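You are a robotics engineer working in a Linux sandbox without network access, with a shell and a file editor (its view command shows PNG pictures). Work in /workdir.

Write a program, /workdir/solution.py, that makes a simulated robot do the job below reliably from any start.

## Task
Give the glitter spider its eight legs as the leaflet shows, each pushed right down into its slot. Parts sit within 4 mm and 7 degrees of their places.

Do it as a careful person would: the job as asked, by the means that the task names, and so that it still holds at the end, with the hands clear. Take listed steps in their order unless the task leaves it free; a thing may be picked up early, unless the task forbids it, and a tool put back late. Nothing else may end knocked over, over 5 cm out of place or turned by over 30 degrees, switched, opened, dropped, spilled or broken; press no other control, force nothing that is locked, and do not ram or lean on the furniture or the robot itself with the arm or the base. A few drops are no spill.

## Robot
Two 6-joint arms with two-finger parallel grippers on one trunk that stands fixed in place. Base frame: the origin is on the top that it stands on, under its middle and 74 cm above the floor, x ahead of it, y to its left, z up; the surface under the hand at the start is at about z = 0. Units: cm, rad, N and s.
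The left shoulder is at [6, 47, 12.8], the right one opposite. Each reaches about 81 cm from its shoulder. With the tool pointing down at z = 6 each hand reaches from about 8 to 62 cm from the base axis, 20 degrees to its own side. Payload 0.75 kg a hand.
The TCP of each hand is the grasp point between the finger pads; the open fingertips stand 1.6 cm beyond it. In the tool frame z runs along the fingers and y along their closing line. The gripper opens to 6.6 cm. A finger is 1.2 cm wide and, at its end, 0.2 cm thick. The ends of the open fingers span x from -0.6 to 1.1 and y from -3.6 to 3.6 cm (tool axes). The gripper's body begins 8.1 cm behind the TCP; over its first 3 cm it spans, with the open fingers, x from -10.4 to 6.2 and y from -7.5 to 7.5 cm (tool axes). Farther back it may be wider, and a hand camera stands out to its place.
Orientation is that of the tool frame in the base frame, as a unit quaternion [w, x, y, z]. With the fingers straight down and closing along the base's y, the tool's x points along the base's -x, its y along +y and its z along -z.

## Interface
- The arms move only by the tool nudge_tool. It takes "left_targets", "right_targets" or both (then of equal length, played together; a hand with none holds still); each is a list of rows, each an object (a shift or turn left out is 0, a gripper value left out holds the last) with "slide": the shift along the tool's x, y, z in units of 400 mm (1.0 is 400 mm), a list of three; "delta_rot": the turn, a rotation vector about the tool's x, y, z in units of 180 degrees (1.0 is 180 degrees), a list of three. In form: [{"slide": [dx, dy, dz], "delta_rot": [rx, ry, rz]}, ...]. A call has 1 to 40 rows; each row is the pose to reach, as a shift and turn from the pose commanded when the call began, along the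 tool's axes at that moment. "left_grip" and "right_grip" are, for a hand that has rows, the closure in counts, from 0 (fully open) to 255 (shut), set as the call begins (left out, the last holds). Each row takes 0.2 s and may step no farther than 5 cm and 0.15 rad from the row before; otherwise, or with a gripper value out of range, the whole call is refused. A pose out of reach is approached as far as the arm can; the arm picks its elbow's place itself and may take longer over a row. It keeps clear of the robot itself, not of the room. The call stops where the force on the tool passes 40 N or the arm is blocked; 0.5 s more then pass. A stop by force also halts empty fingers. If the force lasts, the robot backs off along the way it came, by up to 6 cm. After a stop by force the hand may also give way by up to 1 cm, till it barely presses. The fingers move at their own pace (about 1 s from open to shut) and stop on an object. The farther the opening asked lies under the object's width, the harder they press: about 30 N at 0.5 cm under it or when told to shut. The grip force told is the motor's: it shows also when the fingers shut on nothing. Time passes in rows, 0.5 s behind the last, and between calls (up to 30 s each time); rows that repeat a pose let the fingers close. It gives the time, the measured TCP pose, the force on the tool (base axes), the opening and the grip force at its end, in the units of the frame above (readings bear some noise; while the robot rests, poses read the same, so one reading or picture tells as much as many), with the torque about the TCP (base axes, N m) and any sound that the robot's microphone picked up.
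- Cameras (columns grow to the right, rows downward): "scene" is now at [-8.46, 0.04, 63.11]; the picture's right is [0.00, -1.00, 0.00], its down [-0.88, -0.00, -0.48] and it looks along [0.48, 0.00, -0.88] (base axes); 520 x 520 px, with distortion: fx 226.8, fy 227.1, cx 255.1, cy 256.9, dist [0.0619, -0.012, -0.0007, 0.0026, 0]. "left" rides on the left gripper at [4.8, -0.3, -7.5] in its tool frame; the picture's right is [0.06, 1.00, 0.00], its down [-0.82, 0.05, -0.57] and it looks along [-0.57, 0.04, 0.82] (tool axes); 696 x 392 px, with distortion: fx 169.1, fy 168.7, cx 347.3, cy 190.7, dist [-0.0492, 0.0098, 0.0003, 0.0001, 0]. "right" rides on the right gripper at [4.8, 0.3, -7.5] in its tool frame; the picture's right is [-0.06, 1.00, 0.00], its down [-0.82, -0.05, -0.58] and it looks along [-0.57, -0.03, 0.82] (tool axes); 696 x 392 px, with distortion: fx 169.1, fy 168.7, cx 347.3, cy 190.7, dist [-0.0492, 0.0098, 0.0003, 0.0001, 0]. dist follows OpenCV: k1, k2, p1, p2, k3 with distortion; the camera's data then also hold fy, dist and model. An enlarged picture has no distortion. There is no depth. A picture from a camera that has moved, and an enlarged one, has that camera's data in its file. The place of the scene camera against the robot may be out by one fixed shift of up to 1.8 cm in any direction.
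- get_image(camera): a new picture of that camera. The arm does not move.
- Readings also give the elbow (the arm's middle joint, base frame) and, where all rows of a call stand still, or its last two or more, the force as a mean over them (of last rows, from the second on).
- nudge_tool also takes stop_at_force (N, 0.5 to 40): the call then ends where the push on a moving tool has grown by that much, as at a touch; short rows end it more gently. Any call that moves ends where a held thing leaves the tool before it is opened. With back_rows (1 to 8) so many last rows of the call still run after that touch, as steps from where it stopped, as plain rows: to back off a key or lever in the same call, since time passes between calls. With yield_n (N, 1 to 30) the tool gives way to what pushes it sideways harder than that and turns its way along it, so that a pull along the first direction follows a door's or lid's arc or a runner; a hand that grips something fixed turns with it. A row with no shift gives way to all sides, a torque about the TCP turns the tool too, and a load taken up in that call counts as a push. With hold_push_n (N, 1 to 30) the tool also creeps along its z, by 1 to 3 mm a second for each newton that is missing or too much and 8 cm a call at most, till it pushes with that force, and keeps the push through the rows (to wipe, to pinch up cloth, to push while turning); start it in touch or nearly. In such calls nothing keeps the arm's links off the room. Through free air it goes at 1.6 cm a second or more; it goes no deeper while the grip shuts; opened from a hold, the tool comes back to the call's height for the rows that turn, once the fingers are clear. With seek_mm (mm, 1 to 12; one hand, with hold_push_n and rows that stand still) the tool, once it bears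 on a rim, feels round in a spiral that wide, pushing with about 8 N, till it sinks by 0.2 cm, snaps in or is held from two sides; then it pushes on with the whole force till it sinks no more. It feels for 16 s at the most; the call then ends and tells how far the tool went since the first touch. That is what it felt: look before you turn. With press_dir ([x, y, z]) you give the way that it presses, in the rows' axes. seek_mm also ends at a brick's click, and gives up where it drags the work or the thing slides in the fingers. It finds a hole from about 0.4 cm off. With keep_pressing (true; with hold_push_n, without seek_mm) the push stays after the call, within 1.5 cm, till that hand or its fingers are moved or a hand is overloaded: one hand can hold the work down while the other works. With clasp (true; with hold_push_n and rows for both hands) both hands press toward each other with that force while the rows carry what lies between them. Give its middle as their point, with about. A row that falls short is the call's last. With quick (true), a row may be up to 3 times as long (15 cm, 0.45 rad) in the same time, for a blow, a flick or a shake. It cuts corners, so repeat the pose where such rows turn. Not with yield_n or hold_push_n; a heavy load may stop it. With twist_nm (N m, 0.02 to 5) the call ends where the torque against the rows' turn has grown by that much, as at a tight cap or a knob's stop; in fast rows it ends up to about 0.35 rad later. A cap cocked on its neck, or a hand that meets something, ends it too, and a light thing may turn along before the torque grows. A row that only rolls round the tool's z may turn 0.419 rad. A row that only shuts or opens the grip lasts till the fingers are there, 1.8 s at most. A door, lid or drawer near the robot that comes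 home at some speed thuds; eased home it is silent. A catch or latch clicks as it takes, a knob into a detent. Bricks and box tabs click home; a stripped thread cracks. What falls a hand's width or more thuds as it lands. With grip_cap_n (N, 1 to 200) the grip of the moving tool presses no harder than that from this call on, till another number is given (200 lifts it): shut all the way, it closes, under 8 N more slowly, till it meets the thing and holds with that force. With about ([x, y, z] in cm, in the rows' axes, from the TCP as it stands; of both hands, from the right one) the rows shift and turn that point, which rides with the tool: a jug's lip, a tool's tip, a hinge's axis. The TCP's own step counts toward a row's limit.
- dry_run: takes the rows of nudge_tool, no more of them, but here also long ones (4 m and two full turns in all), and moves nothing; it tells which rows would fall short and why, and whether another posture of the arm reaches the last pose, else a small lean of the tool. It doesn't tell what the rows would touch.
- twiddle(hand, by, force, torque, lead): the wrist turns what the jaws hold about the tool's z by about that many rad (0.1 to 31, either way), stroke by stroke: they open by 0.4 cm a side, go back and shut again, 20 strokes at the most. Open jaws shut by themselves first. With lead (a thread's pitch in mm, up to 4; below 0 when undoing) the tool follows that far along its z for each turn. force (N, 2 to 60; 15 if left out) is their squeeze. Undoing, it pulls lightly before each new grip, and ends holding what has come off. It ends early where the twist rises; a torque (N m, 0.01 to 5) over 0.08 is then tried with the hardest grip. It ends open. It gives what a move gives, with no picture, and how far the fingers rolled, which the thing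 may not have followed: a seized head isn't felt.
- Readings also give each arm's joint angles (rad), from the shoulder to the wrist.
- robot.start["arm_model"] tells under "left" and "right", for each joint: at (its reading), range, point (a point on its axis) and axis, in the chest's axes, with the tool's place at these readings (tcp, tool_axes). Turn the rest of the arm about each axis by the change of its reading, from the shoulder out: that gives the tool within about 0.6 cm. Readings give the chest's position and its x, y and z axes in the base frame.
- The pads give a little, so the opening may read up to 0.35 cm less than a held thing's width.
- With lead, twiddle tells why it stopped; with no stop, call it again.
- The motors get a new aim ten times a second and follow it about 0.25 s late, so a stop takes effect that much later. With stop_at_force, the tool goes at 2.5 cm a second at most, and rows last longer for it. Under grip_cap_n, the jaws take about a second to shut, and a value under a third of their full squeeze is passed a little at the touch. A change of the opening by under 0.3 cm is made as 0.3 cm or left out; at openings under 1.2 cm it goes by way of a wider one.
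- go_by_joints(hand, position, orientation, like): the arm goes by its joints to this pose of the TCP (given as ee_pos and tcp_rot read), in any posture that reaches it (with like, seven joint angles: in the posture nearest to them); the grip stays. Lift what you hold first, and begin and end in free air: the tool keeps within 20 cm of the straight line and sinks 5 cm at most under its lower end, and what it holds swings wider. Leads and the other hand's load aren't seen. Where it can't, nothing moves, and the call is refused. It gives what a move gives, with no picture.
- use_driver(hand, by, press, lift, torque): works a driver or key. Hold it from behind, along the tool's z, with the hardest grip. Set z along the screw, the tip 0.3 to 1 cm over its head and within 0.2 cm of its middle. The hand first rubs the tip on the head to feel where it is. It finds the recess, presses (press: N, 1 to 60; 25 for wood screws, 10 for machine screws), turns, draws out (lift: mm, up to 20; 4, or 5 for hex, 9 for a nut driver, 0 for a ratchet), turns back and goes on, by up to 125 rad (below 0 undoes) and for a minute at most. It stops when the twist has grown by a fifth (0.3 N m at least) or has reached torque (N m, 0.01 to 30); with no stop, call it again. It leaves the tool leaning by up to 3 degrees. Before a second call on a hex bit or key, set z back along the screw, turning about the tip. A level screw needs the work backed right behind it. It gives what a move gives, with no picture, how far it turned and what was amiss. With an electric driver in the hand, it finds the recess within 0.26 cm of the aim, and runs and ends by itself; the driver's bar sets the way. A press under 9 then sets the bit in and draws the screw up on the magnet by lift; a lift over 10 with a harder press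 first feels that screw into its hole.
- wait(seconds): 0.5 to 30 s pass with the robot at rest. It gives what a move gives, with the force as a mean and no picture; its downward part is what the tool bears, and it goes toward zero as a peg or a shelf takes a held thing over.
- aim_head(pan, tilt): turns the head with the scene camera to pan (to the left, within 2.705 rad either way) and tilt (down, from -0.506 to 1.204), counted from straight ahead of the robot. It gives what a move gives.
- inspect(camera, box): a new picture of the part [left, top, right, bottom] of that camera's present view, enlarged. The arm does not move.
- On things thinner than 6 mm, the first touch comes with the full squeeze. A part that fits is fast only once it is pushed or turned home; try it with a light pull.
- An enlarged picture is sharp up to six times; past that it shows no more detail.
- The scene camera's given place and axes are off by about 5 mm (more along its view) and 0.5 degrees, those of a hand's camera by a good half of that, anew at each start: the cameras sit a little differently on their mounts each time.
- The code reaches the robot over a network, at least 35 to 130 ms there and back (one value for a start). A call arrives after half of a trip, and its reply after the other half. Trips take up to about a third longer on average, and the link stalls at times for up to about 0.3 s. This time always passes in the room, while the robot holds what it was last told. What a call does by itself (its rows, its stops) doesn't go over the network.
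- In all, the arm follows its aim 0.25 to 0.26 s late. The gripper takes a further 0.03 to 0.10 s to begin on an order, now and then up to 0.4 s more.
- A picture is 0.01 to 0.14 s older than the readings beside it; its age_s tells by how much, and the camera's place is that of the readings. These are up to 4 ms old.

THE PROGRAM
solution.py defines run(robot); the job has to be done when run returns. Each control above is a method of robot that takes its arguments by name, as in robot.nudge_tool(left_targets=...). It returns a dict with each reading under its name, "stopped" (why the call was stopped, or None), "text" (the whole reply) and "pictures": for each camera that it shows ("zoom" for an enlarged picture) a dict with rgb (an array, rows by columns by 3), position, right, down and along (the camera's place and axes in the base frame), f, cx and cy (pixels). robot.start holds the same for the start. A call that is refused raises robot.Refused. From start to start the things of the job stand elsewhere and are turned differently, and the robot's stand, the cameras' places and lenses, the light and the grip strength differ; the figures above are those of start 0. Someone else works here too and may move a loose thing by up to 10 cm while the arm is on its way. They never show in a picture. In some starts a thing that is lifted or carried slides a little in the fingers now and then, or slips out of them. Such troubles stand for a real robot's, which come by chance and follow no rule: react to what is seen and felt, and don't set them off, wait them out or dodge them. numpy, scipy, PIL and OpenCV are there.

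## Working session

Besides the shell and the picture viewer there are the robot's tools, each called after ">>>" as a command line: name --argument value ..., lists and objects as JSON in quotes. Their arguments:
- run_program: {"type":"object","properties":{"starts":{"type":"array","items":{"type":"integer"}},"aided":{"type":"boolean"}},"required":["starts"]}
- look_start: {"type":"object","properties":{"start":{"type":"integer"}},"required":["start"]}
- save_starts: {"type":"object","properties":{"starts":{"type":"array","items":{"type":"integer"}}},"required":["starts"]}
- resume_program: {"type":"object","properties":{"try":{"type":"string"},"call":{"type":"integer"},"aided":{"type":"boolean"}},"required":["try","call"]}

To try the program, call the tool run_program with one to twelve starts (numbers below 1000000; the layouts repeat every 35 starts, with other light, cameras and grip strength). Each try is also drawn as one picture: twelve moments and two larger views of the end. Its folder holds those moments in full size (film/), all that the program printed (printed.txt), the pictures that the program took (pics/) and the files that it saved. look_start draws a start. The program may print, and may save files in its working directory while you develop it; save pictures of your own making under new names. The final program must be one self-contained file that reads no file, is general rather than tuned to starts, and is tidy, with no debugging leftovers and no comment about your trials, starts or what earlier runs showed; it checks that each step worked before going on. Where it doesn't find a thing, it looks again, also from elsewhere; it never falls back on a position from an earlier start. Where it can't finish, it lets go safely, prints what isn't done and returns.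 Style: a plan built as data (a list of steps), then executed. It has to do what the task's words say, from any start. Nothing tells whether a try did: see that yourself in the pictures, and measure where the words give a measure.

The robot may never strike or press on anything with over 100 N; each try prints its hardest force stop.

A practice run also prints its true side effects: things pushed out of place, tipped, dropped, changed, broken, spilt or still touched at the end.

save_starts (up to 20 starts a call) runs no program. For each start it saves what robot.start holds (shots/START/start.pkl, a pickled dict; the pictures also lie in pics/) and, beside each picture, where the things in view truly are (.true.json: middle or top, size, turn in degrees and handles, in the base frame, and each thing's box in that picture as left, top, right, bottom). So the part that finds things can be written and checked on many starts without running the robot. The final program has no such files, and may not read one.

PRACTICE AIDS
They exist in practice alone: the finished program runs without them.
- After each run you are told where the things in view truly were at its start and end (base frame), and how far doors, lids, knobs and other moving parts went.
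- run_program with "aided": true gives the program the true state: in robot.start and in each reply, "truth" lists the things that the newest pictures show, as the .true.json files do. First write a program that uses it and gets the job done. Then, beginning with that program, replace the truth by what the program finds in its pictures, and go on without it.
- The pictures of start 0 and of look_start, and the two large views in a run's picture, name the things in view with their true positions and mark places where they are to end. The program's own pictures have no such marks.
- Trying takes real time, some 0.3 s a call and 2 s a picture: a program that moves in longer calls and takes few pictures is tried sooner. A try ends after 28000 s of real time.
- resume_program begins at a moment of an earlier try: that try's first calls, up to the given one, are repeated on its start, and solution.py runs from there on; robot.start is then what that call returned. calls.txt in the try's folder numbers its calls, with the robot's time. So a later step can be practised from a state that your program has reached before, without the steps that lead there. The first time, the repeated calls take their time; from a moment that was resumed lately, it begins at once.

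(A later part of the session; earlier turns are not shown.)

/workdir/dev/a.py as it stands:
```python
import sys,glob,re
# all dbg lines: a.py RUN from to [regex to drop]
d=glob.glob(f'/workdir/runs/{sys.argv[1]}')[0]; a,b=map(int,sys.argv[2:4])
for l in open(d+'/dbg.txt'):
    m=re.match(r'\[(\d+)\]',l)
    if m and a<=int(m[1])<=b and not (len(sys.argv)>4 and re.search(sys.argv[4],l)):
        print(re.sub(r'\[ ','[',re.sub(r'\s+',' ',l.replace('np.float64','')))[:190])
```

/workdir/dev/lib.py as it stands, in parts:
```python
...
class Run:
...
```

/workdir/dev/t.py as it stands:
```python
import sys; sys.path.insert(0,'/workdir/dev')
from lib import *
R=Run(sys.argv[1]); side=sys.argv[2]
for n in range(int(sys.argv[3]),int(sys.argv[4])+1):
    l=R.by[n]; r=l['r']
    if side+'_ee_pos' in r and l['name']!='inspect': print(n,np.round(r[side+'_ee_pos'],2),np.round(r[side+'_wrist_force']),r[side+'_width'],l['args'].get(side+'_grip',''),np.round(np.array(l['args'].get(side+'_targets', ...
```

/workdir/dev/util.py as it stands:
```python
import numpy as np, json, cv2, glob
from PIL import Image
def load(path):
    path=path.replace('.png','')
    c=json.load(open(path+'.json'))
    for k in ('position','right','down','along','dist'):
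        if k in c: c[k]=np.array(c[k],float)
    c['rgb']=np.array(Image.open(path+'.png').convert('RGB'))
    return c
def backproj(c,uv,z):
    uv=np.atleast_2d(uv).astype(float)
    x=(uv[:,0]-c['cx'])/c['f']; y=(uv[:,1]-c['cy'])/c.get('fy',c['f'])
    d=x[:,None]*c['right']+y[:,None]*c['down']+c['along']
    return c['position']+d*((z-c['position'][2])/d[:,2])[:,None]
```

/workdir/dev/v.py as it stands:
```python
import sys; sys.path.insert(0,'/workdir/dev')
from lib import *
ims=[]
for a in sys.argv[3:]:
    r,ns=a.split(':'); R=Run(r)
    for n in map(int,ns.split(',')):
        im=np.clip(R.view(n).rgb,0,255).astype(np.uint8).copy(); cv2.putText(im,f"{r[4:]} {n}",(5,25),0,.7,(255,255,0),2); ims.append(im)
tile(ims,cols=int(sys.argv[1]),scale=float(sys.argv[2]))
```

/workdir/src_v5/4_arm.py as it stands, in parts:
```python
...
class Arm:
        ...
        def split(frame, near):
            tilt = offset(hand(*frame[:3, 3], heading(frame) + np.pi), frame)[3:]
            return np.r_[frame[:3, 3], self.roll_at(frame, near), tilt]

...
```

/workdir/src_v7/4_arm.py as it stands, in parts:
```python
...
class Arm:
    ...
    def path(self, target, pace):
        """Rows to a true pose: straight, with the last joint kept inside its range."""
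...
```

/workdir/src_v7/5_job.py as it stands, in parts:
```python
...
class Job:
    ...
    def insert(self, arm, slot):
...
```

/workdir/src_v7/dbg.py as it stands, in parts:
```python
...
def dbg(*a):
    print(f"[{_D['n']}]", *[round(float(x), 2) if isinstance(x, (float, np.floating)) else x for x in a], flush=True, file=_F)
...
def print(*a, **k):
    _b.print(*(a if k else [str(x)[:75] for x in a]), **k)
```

>>> run_program --starts '[34,39,40,41,43,45,46,47,48,50]' --aided true

```text
start 34: the program ran to its end; ended at 2123 s after 1588 calls; force stops 0; side effects: spider leg8 on the floor; picture: runs/024_start34/film.png
truly, at the start (base frame, cm): spider body middle [35.5, -5.1, 3.4], turned 52.0 degrees; long spider leg middle [24.4, -33.6, 7.0], turned -85.0 degrees; short spider leg middle [30.2, -31.9, 5.9], turned -85.0 degrees; long spider leg middle [36.3, -32.5, 7.0], turned -85.0 degrees; short spider leg middle [42.2, -30.7, 5.9], turned -85.0 degrees; short spider leg middle [24.3, 21.0, 5.9], turned 88.0 degrees; short spider leg middle [30.3, 20.8, 5.9], turned 88.0 degrees; long spider leg middle [36.3, 21.7, 7.0], turned 88.0 degrees; long spider leg middle [42.3, 21.5, 7.0], turned 88.0 degrees; spider parts board middle [33.3, 21.7, 2.1], turned -92.0 degrees; spider fittings board middle [33.3, -32.7, 2.1], turned -85.0 degrees; spider leaflet middle [59.4, -4.8, 13.3], turned -89.0 degrees
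truly, at the end (base frame, cm): spider body middle [21.1, 1.2, 3.4], turned 6.0 degrees; long spider leg middle [27.4, -6.7, 5.8], turned -43.0 degrees; short spider leg middle [27.9, 1.8, 4.7], turned 22.0 degrees; long spider leg middle [15.4, 4.9, 5.8], turned 135.0 degrees; short spider leg middle [28.3, -2.4, 4.7], turned -12.0 degrees; short spider leg middle [14.8, -3.8, 4.7], turned -156.0 degrees; short spider leg middle [14.3, 0.2, 4.7], turned 171.0 degrees; long spider leg middle [26.1, 5.9, 5.8], turned 55.0 degrees; long spider leg middle [-66.9, 87.1, -69.2], turned -42.0 degrees; spider fittings board middle [31.9, -33.2, 2.1], turned -83.0 degrees; spider parts board middle [33.0, 22.2, 2.1], turned -94.0 degrees
Setback: the right hand does not see the body where it was
Setback: no long leg is to be seen
Setback: no long leg is to be seen
Setback: no long leg is to be seen
Setback: no long leg is to be seen
Setback: no long leg is to be seen
Setback: no long leg is to be seen
Setback: no long leg is to be seen
Setback: no long leg is to be seen
Setback: no long leg is to be seen
Setback: no long leg is to be seen

start 39: the program ran to its end; ended at 1259 s after 885 calls; force stops 0; side effects: spider parts1 tipped; picture: runs/024_start39/film.png
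truly, at the start (base frame, cm): spider body middle [24.7, -3.0, 3.4], turned -64.0 degrees; long spider leg middle [22.3, -25.5, 7.0], turned -97.0 degrees; short spider leg middle [28.4, -25.0, 5.9], turned -97.0 degrees; long spider leg middle [34.2, -26.9, 7.0], turned -97.0 degrees; short spider leg middle [40.3, -26.5, 5.9], turned -97.0 degrees; short spider leg middle [18.6, 29.6, 5.9], turned 86.0 degrees; short spider leg middle [24.6, 29.2, 5.9], turned 86.0 degrees; long spider leg middle [30.7, 30.0, 7.0], turned 86.0 degrees; long spider leg middle [36.7, 29.6, 7.0], turned 86.0 degrees; spider fittings board middle [31.2, -26.5, 2.1], turned -97.0 degrees; spider parts board middle [27.6, 30.0, 2.1], turned -94.0 degrees; spider leaflet middle [54.6, 7.6, 13.3], turned -91.0 degrees
truly, at the end (base frame, cm): spider body middle [23.3, 0.7, 3.4], turned -25.0 degrees; long spider leg middle [20.0, 6.7, 5.8], turned 108.0 degrees; short spider leg middle [29.5, -2.0, 4.7], turned -5.0 degrees; long spider leg middle [24.3, -9.4, 5.9], turned -75.0 degrees; short spider leg middle [28.0, -5.8, 4.7], turned -40.0 degrees; short spider leg middle [17.2, 3.5, 4.8], turned 138.0 degrees; short spider leg middle [15.4, -0.4, 4.7], turned 173.0 degrees; long spider leg middle [29.8, 2.5, 5.8], turned 28.0 degrees; long spider leg middle [15.9, 16.5, 5.3], turned -150.0 degrees; spider fittings board middle [30.6, -27.0, 2.1], turned -95.0 degrees; spider parts board middle [26.6, -10.8, 10.9], turned -87.0 degrees
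Setback: the left hand does not see the body where it was
Setback: the left hand does not see the body where it was
Setback: the left hand does not see the body where it was
Setback: the left hand does not see the body where it was
Setback: the left hand does not see the body where it was
Setback: the left hand does not see the body where it was
Setback: the left hand does not see the body where it was
Setback: the left hand does not see the body where it was
Setback: the left hand does not see the body where it was
Setback: the left hand does not see the body where it was

start 40: the program ran to its end; ended at 1266 s after 942 calls; force stops 0; side effects: none; picture: runs/024_start40/film.png
truly, at the start (base frame, cm): spider body middle [32.1, -7.5, 3.4], turned 76.0 degrees; long spider leg middle [26.4, -35.8, 7.0], turned -74.0 degrees; short spider leg middle [31.9, -33.0, 5.9], turned -74.0 degrees; long spider leg middle [38.0, -32.6, 7.0], turned -74.0 degrees; short spider leg middle [43.4, -29.8, 5.9], turned -74.0 degrees; short spider leg middle [24.1, 23.1, 5.9], turned 99.0 degrees; short spider leg middle [30.0, 24.1, 5.9], turned 99.0 degrees; long spider leg middle [35.7, 26.2, 7.0], turned 99.0 degrees; long spider leg middle [41.6, 27.2, 7.0], turned 99.0 degrees; spider parts board middle [32.7, 25.6, 2.1], turned -81.0 degrees; spider fittings board middle [35.0, -33.3, 2.1], turned -74.0 degrees; spider leaflet middle [62.1, -4.3, 13.3], turned -88.0 degrees
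truly, at the end (base frame, cm): spider body middle [19.1, 0.8, 3.4], turned 100.0 degrees; long spider leg middle [15.7, -5.1, 5.8], turned -132.0 degrees; short spider leg middle [20.3, -5.9, 4.7], turned -97.0 degrees; long spider leg middle [14.0, 5.5, 5.8], turned 148.0 degrees; short spider leg middle [18.0, 7.6, 4.7], turned 116.0 degrees; short spider leg middle [24.4, -5.2, 4.7], turned -63.0 degrees; short spider leg middle [22.0, 8.3, 4.7], turned 83.0 degrees; long spider leg middle [26.5, 7.6, 5.8], turned 50.0 degrees; long spider leg middle [28.4, -2.9, 5.8], turned -29.0 degrees; spider fittings board middle [33.8, -33.9, 2.1], turned -72.0 degrees; spider parts board middle [32.1, 26.2, 2.1], turned -82.0 degrees
Setback: the left arm was stopped: stopped in row 8 (left hand): the force

start 41: the program ran to its end; ended at 1335 s after 970 calls; force stops 0; side effects: none; picture: runs/024_start41/film.png
truly, at the start (base frame, cm): spider body middle [21.9, 2.9, 3.4], turned 103.0 degrees; long spider leg middle [21.0, -26.0, 7.0], turned -82.0 degrees; short spider leg middle [26.8, -23.9, 5.9], turned -82.0 degrees; long spider leg middle [32.9, -24.3, 7.0], turned -82.0 degrees; short spider leg middle [38.7, -22.2, 5.9], turned -82.0 degrees; short spider leg middle [21.0, 27.3, 5.9], turned 92.0 degrees; short spider leg middle [27.0, 27.5, 5.9], turned 92.0 degrees; long spider leg middle [33.0, 28.9, 7.0], turned 92.0 degrees; long spider leg middle [39.0, 29.1, 7.0], turned 92.0 degrees; spider fittings board middle [29.9, -24.6, 2.1], turned -82.0 degrees; spider parts board middle [29.9, 28.6, 2.1], turned -88.0 degrees; spider leaflet middle [55.7, 3.5, 13.3], turned -91.0 degrees
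truly, at the end (base frame, cm): spider body middle [20.8, 0.4, 3.4], turned 111.0 degrees; long spider leg middle [14.9, 3.9, 5.8], turned 161.0 degrees; short spider leg middle [23.4, -5.9, 4.7], turned -85.0 degrees; long spider leg middle [30.7, -1.7, 5.8], turned -20.0 degrees; short spider leg middle [27.2, -4.5, 4.7], turned -52.0 degrees; short spider leg middle [18.4, 6.7, 4.7], turned 128.0 degrees; short spider leg middle [22.3, 8.3, 4.7], turned 94.0 degrees; long spider leg middle [18.8, -6.2, 5.8], turned -118.0 degrees; long spider leg middle [26.9, 8.4, 5.8], turned 61.0 degrees; spider parts board middle [28.9, 29.2, 2.1], turned -89.0 degrees; spider fittings board middle [29.5, -25.0, 2.1], turned -81.0 degrees
Setback: the leg had to be laid down for a new hold

start 43: the program ran to its end; ended at 1013 s after 774 calls; force stops 0; side effects: none; picture: runs/024_start43/film.png
truly, at the start (base frame, cm): spider body middle [34.3, 4.6, 3.4], turned 156.0 degrees; long spider leg middle [20.5, -24.3, 7.0], turned -97.0 degrees; short spider leg middle [26.6, -23.7, 5.9], turned -97.0 degrees; long spider leg middle [32.4, -25.6, 7.0], turned -97.0 degrees; short spider leg middle [38.5, -25.1, 5.9], turned -97.0 degrees; short spider leg middle [19.9, 26.4, 5.9], turned 102.0 degrees; short spider leg middle [25.8, 27.6, 5.9], turned 102.0 degrees; long spider leg middle [31.4, 30.1, 7.0], turned 102.0 degrees; long spider leg middle [37.2, 31.4, 7.0], turned 102.0 degrees; spider parts board middle [28.4, 29.3, 2.1], turned -78.0 degrees; spider fittings board middle [29.4, -25.2, 2.1], turned -97.0 degrees; spider leaflet middle [56.0, 6.6, 13.3], turned -93.0 degrees
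truly, at the end (base frame, cm): spider body middle [22.6, -1.2, 3.4], turned -172.0 degrees; long spider leg middle [16.1, 6.5, 5.8], turned 138.0 degrees; short spider leg middle [15.2, 2.1, 4.7], turned 170.0 degrees; long spider leg middle [26.6, 8.1, 5.8], turned 59.0 degrees; short spider leg middle [28.7, 4.0, 4.7], turned 25.0 degrees; short spider leg middle [15.8, -2.1, 4.7], turned -154.0 degrees; short spider leg middle [29.3, -0.1, 4.7], turned -9.0 degrees; long spider leg middle [28.4, -4.6, 5.8], turned -42.0 degrees; long spider leg middle [17.9, -6.2, 5.8], turned -121.0 degrees; spider parts board middle [27.5, 30.0, 2.1], turned -79.0 degrees; spider fittings board middle [29.0, -25.9, 2.1], turned -96.0 degrees

start 45: the program ran to its end; ended at 1167 s after 819 calls; force stops 0; side effects: none; picture: runs/024_start45/film.png
truly, at the start (base frame, cm): spider body middle [30.4, -6.3, 3.4], turned 95.0 degrees; long spider leg middle [20.6, -36.4, 7.0], turned -75.0 degrees; short spider leg middle [26.1, -33.7, 5.9], turned -75.0 degrees; long spider leg middle [32.2, -33.3, 7.0], turned -75.0 degrees; short spider leg middle [37.7, -30.6, 5.9], turned -75.0 degrees; short spider leg middle [21.2, 30.2, 5.9], turned 75.0 degrees; short spider leg middle [27.0, 28.6, 5.9], turned 75.0 degrees; long spider leg middle [33.1, 28.2, 7.0], turned 75.0 degrees; long spider leg middle [38.9, 26.6, 7.0], turned 75.0 degrees; spider parts board middle [30.1, 28.9, 2.1], turned -105.0 degrees; spider leaflet middle [55.7, -5.6, 13.3], turned -89.0 degrees; spider fittings board middle [29.3, -34.1, 2.1], turned -75.0 degrees
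truly, at the end (base frame, cm): spider body middle [21.0, -3.7, 3.4], turned 147.0 degrees; long spider leg middle [21.1, 6.3, 5.8], turned 98.0 degrees; short spider leg middle [29.0, -3.8, 4.7], turned -15.0 degrees; long spider leg middle [23.3, -10.2, 5.8], turned -82.0 degrees; short spider leg middle [26.9, -7.3, 4.7], turned -48.0 degrees; short spider leg middle [15.3, -0.1, 4.7], turned 166.0 degrees; short spider leg middle [17.5, 3.5, 4.7], turned 131.0 degrees; long spider leg middle [14.3, -4.6, 5.8], turned -161.0 degrees; long spider leg middle [30.1, 0.6, 5.8], turned 18.0 degrees; spider fittings board middle [28.0, -34.8, 2.1], turned -73.0 degrees; spider parts board middle [29.6, 29.3, 2.1], turned -106.0 degrees
Setback: the leg had to be laid down for a new hold

start 46: the program ran to its end; ended at 1157 s after 828 calls; force stops 0; side effects: none; picture: runs/024_start46/film.png
truly, at the start (base frame, cm): spider body middle [22.6, 1.3, 3.4], turned -58.0 degrees; long spider leg middle [19.2, -23.6, 7.0], turned -106.0 degrees; short spider leg middle [25.3, -24.2, 5.9], turned -106.0 degrees; long spider leg middle [30.7, -27.0, 7.0], turned -106.0 degrees; short spider leg middle [36.8, -27.6, 5.9], turned -106.0 degrees; short spider leg middle [20.3, 28.1, 5.9], turned 96.0 degrees; short spider leg middle [26.3, 28.7, 5.9], turned 96.0 degrees; long spider leg middle [32.1, 30.6, 7.0], turned 96.0 degrees; long spider leg middle [38.1, 31.2, 7.0], turned 96.0 degrees; spider parts board middle [29.1, 30.1, 2.1], turned -84.0 degrees; spider leaflet middle [55.9, -1.5, 13.3], turned -94.0 degrees; spider fittings board middle [27.8, -26.1, 2.1], turned -106.0 degrees
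truly, at the end (base frame, cm): spider body middle [23.1, 1.1, 3.4], turned -16.0 degrees; long spider leg middle [25.8, -8.6, 5.8], turned -67.0 degrees; short spider leg middle [28.6, -4.8, 4.7], turned -32.0 degrees; long spider leg middle [19.1, 6.6, 5.8], turned 115.0 degrees; short spider leg middle [29.7, -0.8, 4.7], turned 1.0 degrees; short spider leg middle [16.6, 3.0, 4.7], turned 147.0 degrees; short spider leg middle [15.4, -1.2, 4.7], turned -177.0 degrees; long spider leg middle [29.5, 3.7, 5.8], turned 34.0 degrees; long spider leg middle [15.6, -5.4, 5.8], turned -147.0 degrees; spider parts board middle [28.5, 30.4, 2.1], turned -84.0 degrees; spider fittings board middle [27.3, -26.7, 2.1], turned -106.0 degrees

start 47: the program ran to its end; ended at 1212 s after 880 calls; force stops 0; side effects: none; picture: runs/024_start47/film.png
truly, at the start (base frame, cm): spider body middle [26.1, 2.8, 3.4], turned -99.0 degrees; long spider leg middle [25.5, -30.6, 7.0], turned -66.0 degrees; short spider leg middle [30.5, -27.1, 5.9], turned -66.0 degrees; long spider leg middle [36.4, -25.8, 7.0], turned -66.0 degrees; short spider leg middle [41.4, -22.2, 5.9], turned -66.0 degrees; short spider leg middle [23.8, 26.1, 5.9], turned 103.0 degrees; short spider leg middle [29.7, 27.5, 5.9], turned 103.0 degrees; long spider leg middle [35.2, 30.0, 7.0], turned 103.0 degrees; long spider leg middle [41.1, 31.4, 7.0], turned 103.0 degrees; spider fittings board middle [33.6, -26.9, 2.1], turned -66.0 degrees; spider parts board middle [32.3, 29.1, 2.1], turned -77.0 degrees; spider leaflet middle [60.8, 2.3, 13.3], turned -91.0 degrees
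truly, at the end (base frame, cm): spider body middle [23.7, 0.1, 3.4], turned -137.0 degrees; long spider leg middle [13.9, 2.6, 5.8], turned 174.0 degrees; short spider leg middle [18.7, -4.5, 4.7], turned -120.0 degrees; long spider leg middle [30.4, 0.6, 5.8], turned -8.0 degrees; short spider leg middle [15.8, -1.5, 4.7], turned -154.0 degrees; short spider leg middle [25.7, 7.9, 4.7], turned 60.0 degrees; short spider leg middle [28.6, 4.8, 4.7], turned 25.0 degrees; long spider leg middle [22.6, -6.6, 5.8], turned -87.0 degrees; long spider leg middle [21.6, 9.9, 5.8], turned 94.0 degrees; spider parts board middle [31.5, 29.9, 2.1], turned -79.0 degrees; spider fittings board middle [32.6, -27.8, 2.1], turned -64.0 degrees

start 48: the program ran to its end; ended at 1208 s after 851 calls; force stops 0; side effects: none; picture: runs/024_start48/film.png
truly, at the start (base frame, cm): spider body middle [27.0, -0.1, 3.4], turned -19.0 degrees; long spider leg middle [23.9, -24.1, 7.0], turned -87.0 degrees; short spider leg middle [29.9, -22.6, 5.9], turned -87.0 degrees; long spider leg middle [35.9, -23.5, 7.0], turned -87.0 degrees; short spider leg middle [41.8, -22.0, 5.9], turned -87.0 degrees; short spider leg middle [23.5, 28.7, 5.9], turned 81.0 degrees; short spider leg middle [29.4, 27.8, 5.9], turned 81.0 degrees; long spider leg middle [35.5, 28.1, 7.0], turned 81.0 degrees; long spider leg middle [41.4, 27.1, 7.0], turned 81.0 degrees; spider parts board middle [32.5, 28.4, 2.1], turned -99.0 degrees; spider fittings board middle [32.9, -23.6, 2.1], turned -87.0 degrees; spider leaflet middle [62.4, 2.0, 13.3], turned -89.0 degrees
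truly, at the end (base frame, cm): spider body middle [21.5, 1.8, 3.4], turned -1.0 degrees; long spider leg middle [26.7, -6.8, 5.8], turned -51.0 degrees; short spider leg middle [28.2, -2.6, 4.7], turned -18.0 degrees; long spider leg middle [16.0, -6.7, 5.8], turned -130.0 degrees; short spider leg middle [14.6, -2.3, 4.7], turned -164.0 degrees; short spider leg middle [28.3, 1.6, 4.7], turned 16.0 degrees; short spider leg middle [14.7, 1.9, 4.7], turned 161.0 degrees; long spider leg middle [27.0, 5.9, 5.8], turned 48.0 degrees; long spider leg middle [16.2, 6.0, 5.8], turned 130.0 degrees; spider parts board middle [31.7, 28.8, 2.1], turned -100.0 degrees; spider fittings board middle [32.1, -24.5, 2.1], turned -86.0 degrees
Setback: the right hand does not see the body where it was
Setback: the leg had to be laid down for a new hold

start 50: the program ran to its end; ended at 1199 s after 870 calls; force stops 0; side effects: none; picture: runs/024_start50/film.png
truly, at the start (base frame, cm): spider body middle [37.9, 0.5, 3.4], turned 30.0 degrees; long spider leg middle [24.9, -27.0, 7.0], turned -85.0 degrees; short spider leg middle [30.8, -25.2, 5.9], turned -85.0 degrees; long spider leg middle [36.8, -25.9, 7.0], turned -85.0 degrees; short spider leg middle [42.7, -24.2, 5.9], turned -85.0 degrees; short spider leg middle [25.8, 29.1, 5.9], turned 77.0 degrees; short spider leg middle [31.7, 27.8, 5.9], turned 77.0 degrees; long spider leg middle [37.8, 27.7, 7.0], turned 77.0 degrees; long spider leg middle [43.6, 26.4, 7.0], turned 77.0 degrees; spider fittings board middle [33.8, -26.1, 2.1], turned -85.0 degrees; spider parts board middle [34.8, 28.2, 2.1], turned -103.0 degrees; spider leaflet middle [61.6, 6.8, 13.3], turned -91.0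 degrees
truly, at the end (base frame, cm): spider body middle [22.6, 4.8, 3.4], turned -30.0 degrees; long spider leg middle [19.8, 11.1, 5.8], turned 103.0 degrees; short spider leg middle [16.6, 8.1, 4.7], turned 135.0 degrees; long spider leg middle [29.3, 6.0, 5.8], turned 22.0 degrees; short spider leg middle [28.5, 1.5, 4.7], turned -11.0 degrees; short spider leg middle [14.5, 4.5, 4.7], turned 168.0 degrees; short spider leg middle [26.5, -2.1, 4.7], turned -44.0 degrees; long spider leg middle [23.1, -5.2, 5.8], turned -78.0 degrees; long spider leg middle [13.7, 0.0, 5.8], turned -159.0 degrees; spider parts board middle [33.6, 29.0, 2.1], turned -104.0 degrees; spider fittings board middle [32.8, -27.0, 2.1], turned -83.0 degrees
Setback: the rear left leg was not right down
```

```bash
cd /workdir && grep -h "DROP\|FAILED" runs/024_*/dbg.txt | grep -c DROP; grep "forget" runs/024_*/dbg.txt; python3 - <<'EOF'
import sys; sys.path.insert(0,'dev')
from lib import *
R=Run('024_start39'); last=None
for l in R.L:
    for t in l['truth'] or []:
        if 'parts board' in t['name'] and (last is None or np.abs(np.array(t['centre'])-last).max()>.5):
            last=np.array(t['centre']); print(l['n'],t['centre'],t.get('tilt'),end=' | ')
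EOF
echo; grep DROP runs/024_start39/dbg.txt
```

```text
29
runs/024_start40/dbg.txt:[82] DROP forget right [4.3 7. ]
runs/024_start43/dbg.txt:[75] DROP forget left [-0.9  7. ]
runs/024_start50/dbg.txt:[77] DROP forget right [ 1.8 -7. ]
1 [27.6, 30.0, 2.1] 0 | 444 [27.2, 30.6, 2.1] 0 | 635 [27.5, 31.1, 2.9] 3 | 636 [27.9, 31.0, 3.7] 6 | 637 [28.4, 30.8, 8.5] 13 | 638 [28.5, 30.6, 15.5] 14 | 639 [29.1, -5.2, 15.2] 60 | 640 [27.9, -6.8, 13.6] 80 | 641 [27.3, -7.3, 13.1] 85 | 643 [27.7, -9.4, 11.7] 93 | 644 [26.4, -10.5, 11.1] 104 | 699 [27.4, -9.5, 11.5] 94 | 728 [26.6, -10.7, 11.0] 104 | 
[93] DROP transit long [29.3 17.8 25. ]
[447] DROP lift short [24.6 27.  16.8]
[640] DROP spider long [16.8 -4.4 19.2]
```

```bash
cd /workdir && python3 dev/a.py 024_start39 615 642 'inside' | cut -c1-160; python3 dev/t.py 024_start39 left 626 641 | cut -c1-120;  python3 dev/v.py 3 .7 024_start39:626,629,633
```

```text
[619] scene body 0.94 1074 0.82 
[619] seat front left 205 0.97 [0. -0.1 0.1 0.1 0.9 0.6] 
[619] == add_leg Slot(name='front right', bearing=-0.6981317007977318, kind='long', thigh=(1.05, 4.6)) 
[623] scene body 0.95 1075 0.82 
[623] survey [23.1 -1.1 -107.4] true [22.8 -1.1] -107 shift [-0.4 0.1 -0.8] l(36,25,84) t=898 
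[623] ease 1.1 
[627] sight leg 2.5 61 0.6 [-2.5 -1.9 -0.1 0.2 0. -2.9] 
[629] sight leg 0.5 73 0.61 [1.7 0.2 1.8 0.3 0. 0.3] 
[631] at leg [0.1 1. 0.9 -0.2 -0.1 0.5] 
[633] sight load 99 0.82 [-0.1 0.8 1.1 -1.1 0.1 -0.6] swing 0.05 hand -1.4 true 4 
[640] DROP spider long [16.8 -4.4 19.2] 
626 [36.16 25.47 16.71] [0. 0. 2.] 2.85  [ 0.4 -0.6  9. ] 
628 [36.26 25.4  11.49] [-0. -1.  1.] 2.85  [ 0.  -0.4  5.3] 
630 [36.11 25.46  9.56] [ 0. -1.  0.] 2.85  [-0.2 -0.2  1.9] 
631 [36.19 25.61  9.49] [-0.  1.  0.] 2.85  [-0.2 -0.2 -0. ] 
632 [36.19 25.7   9.4 ] [-2. -0.  3.] 0.7 255 [0. 0. 0.] 
634 [35.84 25.88  9.57] [-1.  1. -3.] 0.66  [-0.   0.1 -1. ] 
635 [36.13 25.81 10.89] [-1. -1. -5.] 0.7  [ 0.1 -0.1 -1.9] 
636 [36.19 25.77 12.38] [-1.  1. -6.] 0.7  [ 0.1  0.1 -1.5] 
637 [36.11 25.8  18.31] [ 0.  0. -6.] 0.7  [-0.1  0.6 -6. ] 
638 [36.17 25.78 25.63] [-1.  0. -6.] 0.7  [-0.1  0.6 -7.1] 
639 [19.88 -0.8  24.86] [-1.  6. -2.] 0.7  [29.6 12.6  2.5] 
640 [16.23 -3.93 19.66] [-4. -6. 10.] 0.74  [-1.9  1.5  6.7] 
641 [17.65 -3.51 18.49] [ 0. -3.  4.] 1.17 211 [0. 0. 0.] Traceback (most recent call last):
  File "/workdir/dev/v.py", line 7, in <module>
    im=np.clip(R.view(n).rgb,0,255).astype(np.uint8).copy(); cv2.putText(im,f"{r[4:]} {n}",(5,25),0,.7,(255,255,0),2); ims.append(im)
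               ~~~~~~^^^
  File "/workdir/dev/lib.py", line 37, in view
    st=s.by[n]['st']; v=View(load(s.P[n]),np.array(st['gain']))
                                  ~~~^^^
KeyError: 626
```

```bash
cd /workdir && cat > dev/j2.py <<'EOF'
import json,glob,re,sys,numpy as np
np.set_printoptions(precision=1,suppress=True,linewidth=200)
rows=[]
for d in sorted(glob.glob('/workdir/runs/0[12]*')):
    if int(d.split('/')[-1][:3])<18 or (len(sys.argv)>1 and not any(a in d for a in sys.argv[1:])): continue
    try: L={l['n']:l for l in map(json.loads,open(d+'/log.jsonl'))}
    except Exception: continue
    for line in open(d+'/dbg.txt'):
        m=re.match(r'\[(\d+)\] at leg',line)
        if not m: continue
        n=int(m[1]); side=[k for k in L[n]['args'] if 'targets' in k]
        if not side or n+6 not in L or any(L[n+k]['name']!='nudge_tool' for k in (3,4,5,6)): continue
        side=side[0].split('_')[0]; P=lambda k:np.array(L[n+k]['r'][side+'_ee_pos']); F=lambda k:L[n+k]['r'][side+'_wrist_force'][2]
        if P(0)[2]<8: continue
        bz=[max([t['centre'][2] for t in L[n+k]['truth'] or [] if 'board' in t['name']]+[0]) for k in (3,4,5,6)]
        tl=[t.get('tilt',0) for k in (-1,2) for t in [min([t for t in L[n+k]['truth'] if 'r leg' in t['name']],key=lambda t:np.linalg.norm(np.array(t['centre'][:2])-P(0)[:2]-(0,4*np.sign(P(0)[1]))))]]
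        rows.append((d.split('/')[-1],n,[F(k) for k in (0,1,3,4,5,6)]+[np.linalg.norm((P(k)-P(1))[:2])*10 for k in (3,4,5)]+[P(k)[2]-P(1)[2] for k in (3,4,5)]+bz+tl))
A=np.array([r[2] for r in rows]); print(len(A)); print('F0 Fg F1 F2 F3 F9 | lat1 2 3 | dz1 2 3 | board z | tilt before, gripped')
for q in (0,1,5,50,95,99,100): print(q,np.percentile(A,q,axis=0))
for r in rows:
    if max(r[2][12:16])>2.25: print(r[0],r[1],np.array(r[2]))
EOF
python3 dev/j2.py
```

```text
405
F0 Fg F1 F2 F3 F9 | lat1 2 3 | dz1 2 3 | board z | tilt before, gripped
0 [-3.2 -1.  -4.4 -5.3 -5.9 -7.   0.   0.1  0.   0.   1.1  2.8  2.1  2.1  2.1  2.1  0.   0. ]
1 [-1.9 -0.9 -4.  -3.8 -3.5 -3.3  0.3  0.2  0.1  0.   1.3  2.8  2.1  2.1  2.1  2.1  0.   0. ]
5 [-1.3 -0.4 -3.6 -3.2 -3.1 -3.   0.6  0.4  0.3  0.1  1.4  2.9  2.1  2.1  2.1  2.1  0.   0. ]
50 [ 1.2  2.5 -2.7 -2.1 -2.1 -2.1  3.1  1.5  0.8  0.2  1.9  3.   2.1  2.1  2.1  2.1  1.   1. ]
95 [ 2.2  4.8 -1.5 -1.2 -1.1 -1.2  4.3  2.5  1.7  0.7  2.1  3.1  2.1  2.1  2.1  2.1  1.   1. ]
99 [ 2.5  5.4 -0.8 -0.8 -0.8 -0.8  5.1  2.9  2.2  0.9  2.1  3.2  2.1  2.1  2.1  2.1  1.   2. ]
100 [ 2.8  6.8 -0.5 -0.6 -0.6 -0.4  6.3  3.4  3.4  1.   2.2  3.2  2.2  3.1  3.8 12.7  5.   6. ]
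019_start9 311 [ 1.5  1.8 -4.4 -4.7 -5.3 -7.   6.3  1.6  1.5  0.1  1.8  3.   2.2  3.1  3.8 12.7  1.   1. ]
024_start39 631 [ 0.2  3.3 -3.  -5.3 -5.9 -6.   3.9  1.3  0.7  0.2  1.5  3.   2.1  2.9  3.7  8.5  5.   4. ]
```

```bash
cd /workdir && cat > dev/j3.py <<'EOF'
import json,glob,re,sys,numpy as np
np.set_printoptions(precision=1,suppress=True,linewidth=200)
rows=[]
for d in sorted(glob.glob('/workdir/runs/0[12]*')):
    if int(d.split('/')[-1][:3])<18: continue
    try: L={l['n']:l for l in map(json.loads,open(d+'/log.jsonl'))}
    except Exception: continue
    for line in open(d+'/dbg.txt'):
        m=re.match(r'\[(\d+)\] at leg',line)
        if not m: continue
        n=int(m[1]); side=[k for k in L[n]['args'] if 'targets' in k]
        if not side or n+6 not in L or any(L[n+k]['name']!='nudge_tool' for k in (3,4,5,6)): continue
        side=side[0].split('_')[0]; P=lambda k:np.array(L[n+k]['r'][side+'_ee_pos']); F=lambda k:L[n+k]['r'][side+'_wrist_force'][2]; Q=lambda k:np.array(L[n+k]['r'][side+'_joint angles'])
        if P(0)[2]<8: continue
        k0=max(k for k in range(-8,0) if L[n+k]['name']=='inspect')
        rad=P(1)[:2]-(6,47 if side=='left' else -47); r=np.linalg.norm(rad); rad/=r; lat=(P(3)-P(1))[:2]*10
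        bz=max(max([t['centre'][2] for t in L[n+k]['truth'] or [] if 'board' in t['name']]+[0]) for k in (3,4,5,6))
        rows.append((d.split('/')[-1],n,bz>2.25,[F(k0-3),F(k0-1),F(k0+1),F(4),F(5),F(6),F(5)+F(k0+1),F(5)+F(k0-1),F(5)+F(k0-3),r,lat@rad,lat@[-rad[1],rad[0]],*((Q(3)-Q(1))[[0,1,3,5]]*1000),*((Q(6)-Q(5))[[0,1,3,5]]*1000/(P(6)-P(5))[2])]))
A=np.array([r[3] for r in rows if not r[2]]); print('Fd7 Fd2 Fd0 F2 F3 F9 | sums | r latrad lattan | dq step1 | dq per cm')
for q in (0,1,5,50,95,99,100): print(q,np.percentile(A,q,axis=0))
for r in rows:
    if r[2]: print(r[0],r[1],np.array(r[3]))
EOF
python3 dev/j3.py
```

```text
Fd7 Fd2 Fd0 F2 F3 F9 | sums | r latrad lattan | dq step1 | dq per cm
0 [ -0.3  -0.4  -0.3  -4.1  -4.   -3.7  -3.1  -2.9  -3.   18.8  -6.2  -0.9  -5.  -25.  -21.   15.   -1.2 -33.3 -40.    0. ]
1 [  0.1   0.1   0.2  -3.5  -3.4  -3.2  -2.4  -2.5  -2.4  21.5  -4.8  -0.7  -4.  -18.  -18.   18.   -0.8 -13.2 -28.5  27.3]
5 [  0.5   0.6   0.5  -3.1  -3.1  -2.9  -2.   -2.   -2.   24.2  -4.3  -0.5  -2.  -14.  -16.   21.   -0.3 -11.2 -27.3  30.3]
50 [  1.4   1.4   1.3  -2.1  -2.1  -2.1  -0.8  -0.7  -0.7  33.7  -3.1  -0.    0.    0.   -7.   28.    0.   -9.2 -24.3  32.9]
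95 [  2.2   2.3   2.3  -1.2  -1.1  -1.2   0.5   0.5   0.5  43.9  -0.5   0.5   1.    0.   -2.   35.    0.3  -5.6 -22.2  36. ]
99 [  2.6   2.7   2.7  -0.8  -0.8  -0.8   1.1   0.8   0.9  47.9   0.1   0.8   2.    1.    0.   38.    0.7  -3.  -17.   36.9]
100 [ 3.1  2.9  2.8 -0.6 -0.6 -0.4  1.4  1.3  1.7 49.5  0.5  1.1  4.   2.   0.  41.   1.1  0.   0.  53.8]
019_start9 311 [  1.6   1.4   1.5  -4.7  -5.3  -7.   -3.8  -3.9  -3.7  28.5  -6.2   0.4   0.   -5.    0.   33.    0.   -6.8 -27.5  34.2]
024_start39 631 [  1.5   1.    0.4  -5.3  -5.9  -6.   -5.5  -4.9  -4.4  36.9  -3.9  -0.5   0.    0.   -4.   27.    0.   -8.6 -22.9  30.2]
```

```bash
cd /workdir; wc -l src/*.py; ls
```

```text
  143 src/1_kit.py
  513 src/2_see.py
  135 src/3_room.py
  110 src/3_stray.py
  194 src/4_arm.py
  613 src/5_job.py
    8 src/build.py
   50 src/dbg.py
 1766 total
dev
pics
runs
shots
solution.py
src
src_v1
src_v2
src_v3
src_v4
src_v5
src_v6
src_v7
start0
tab.py
```

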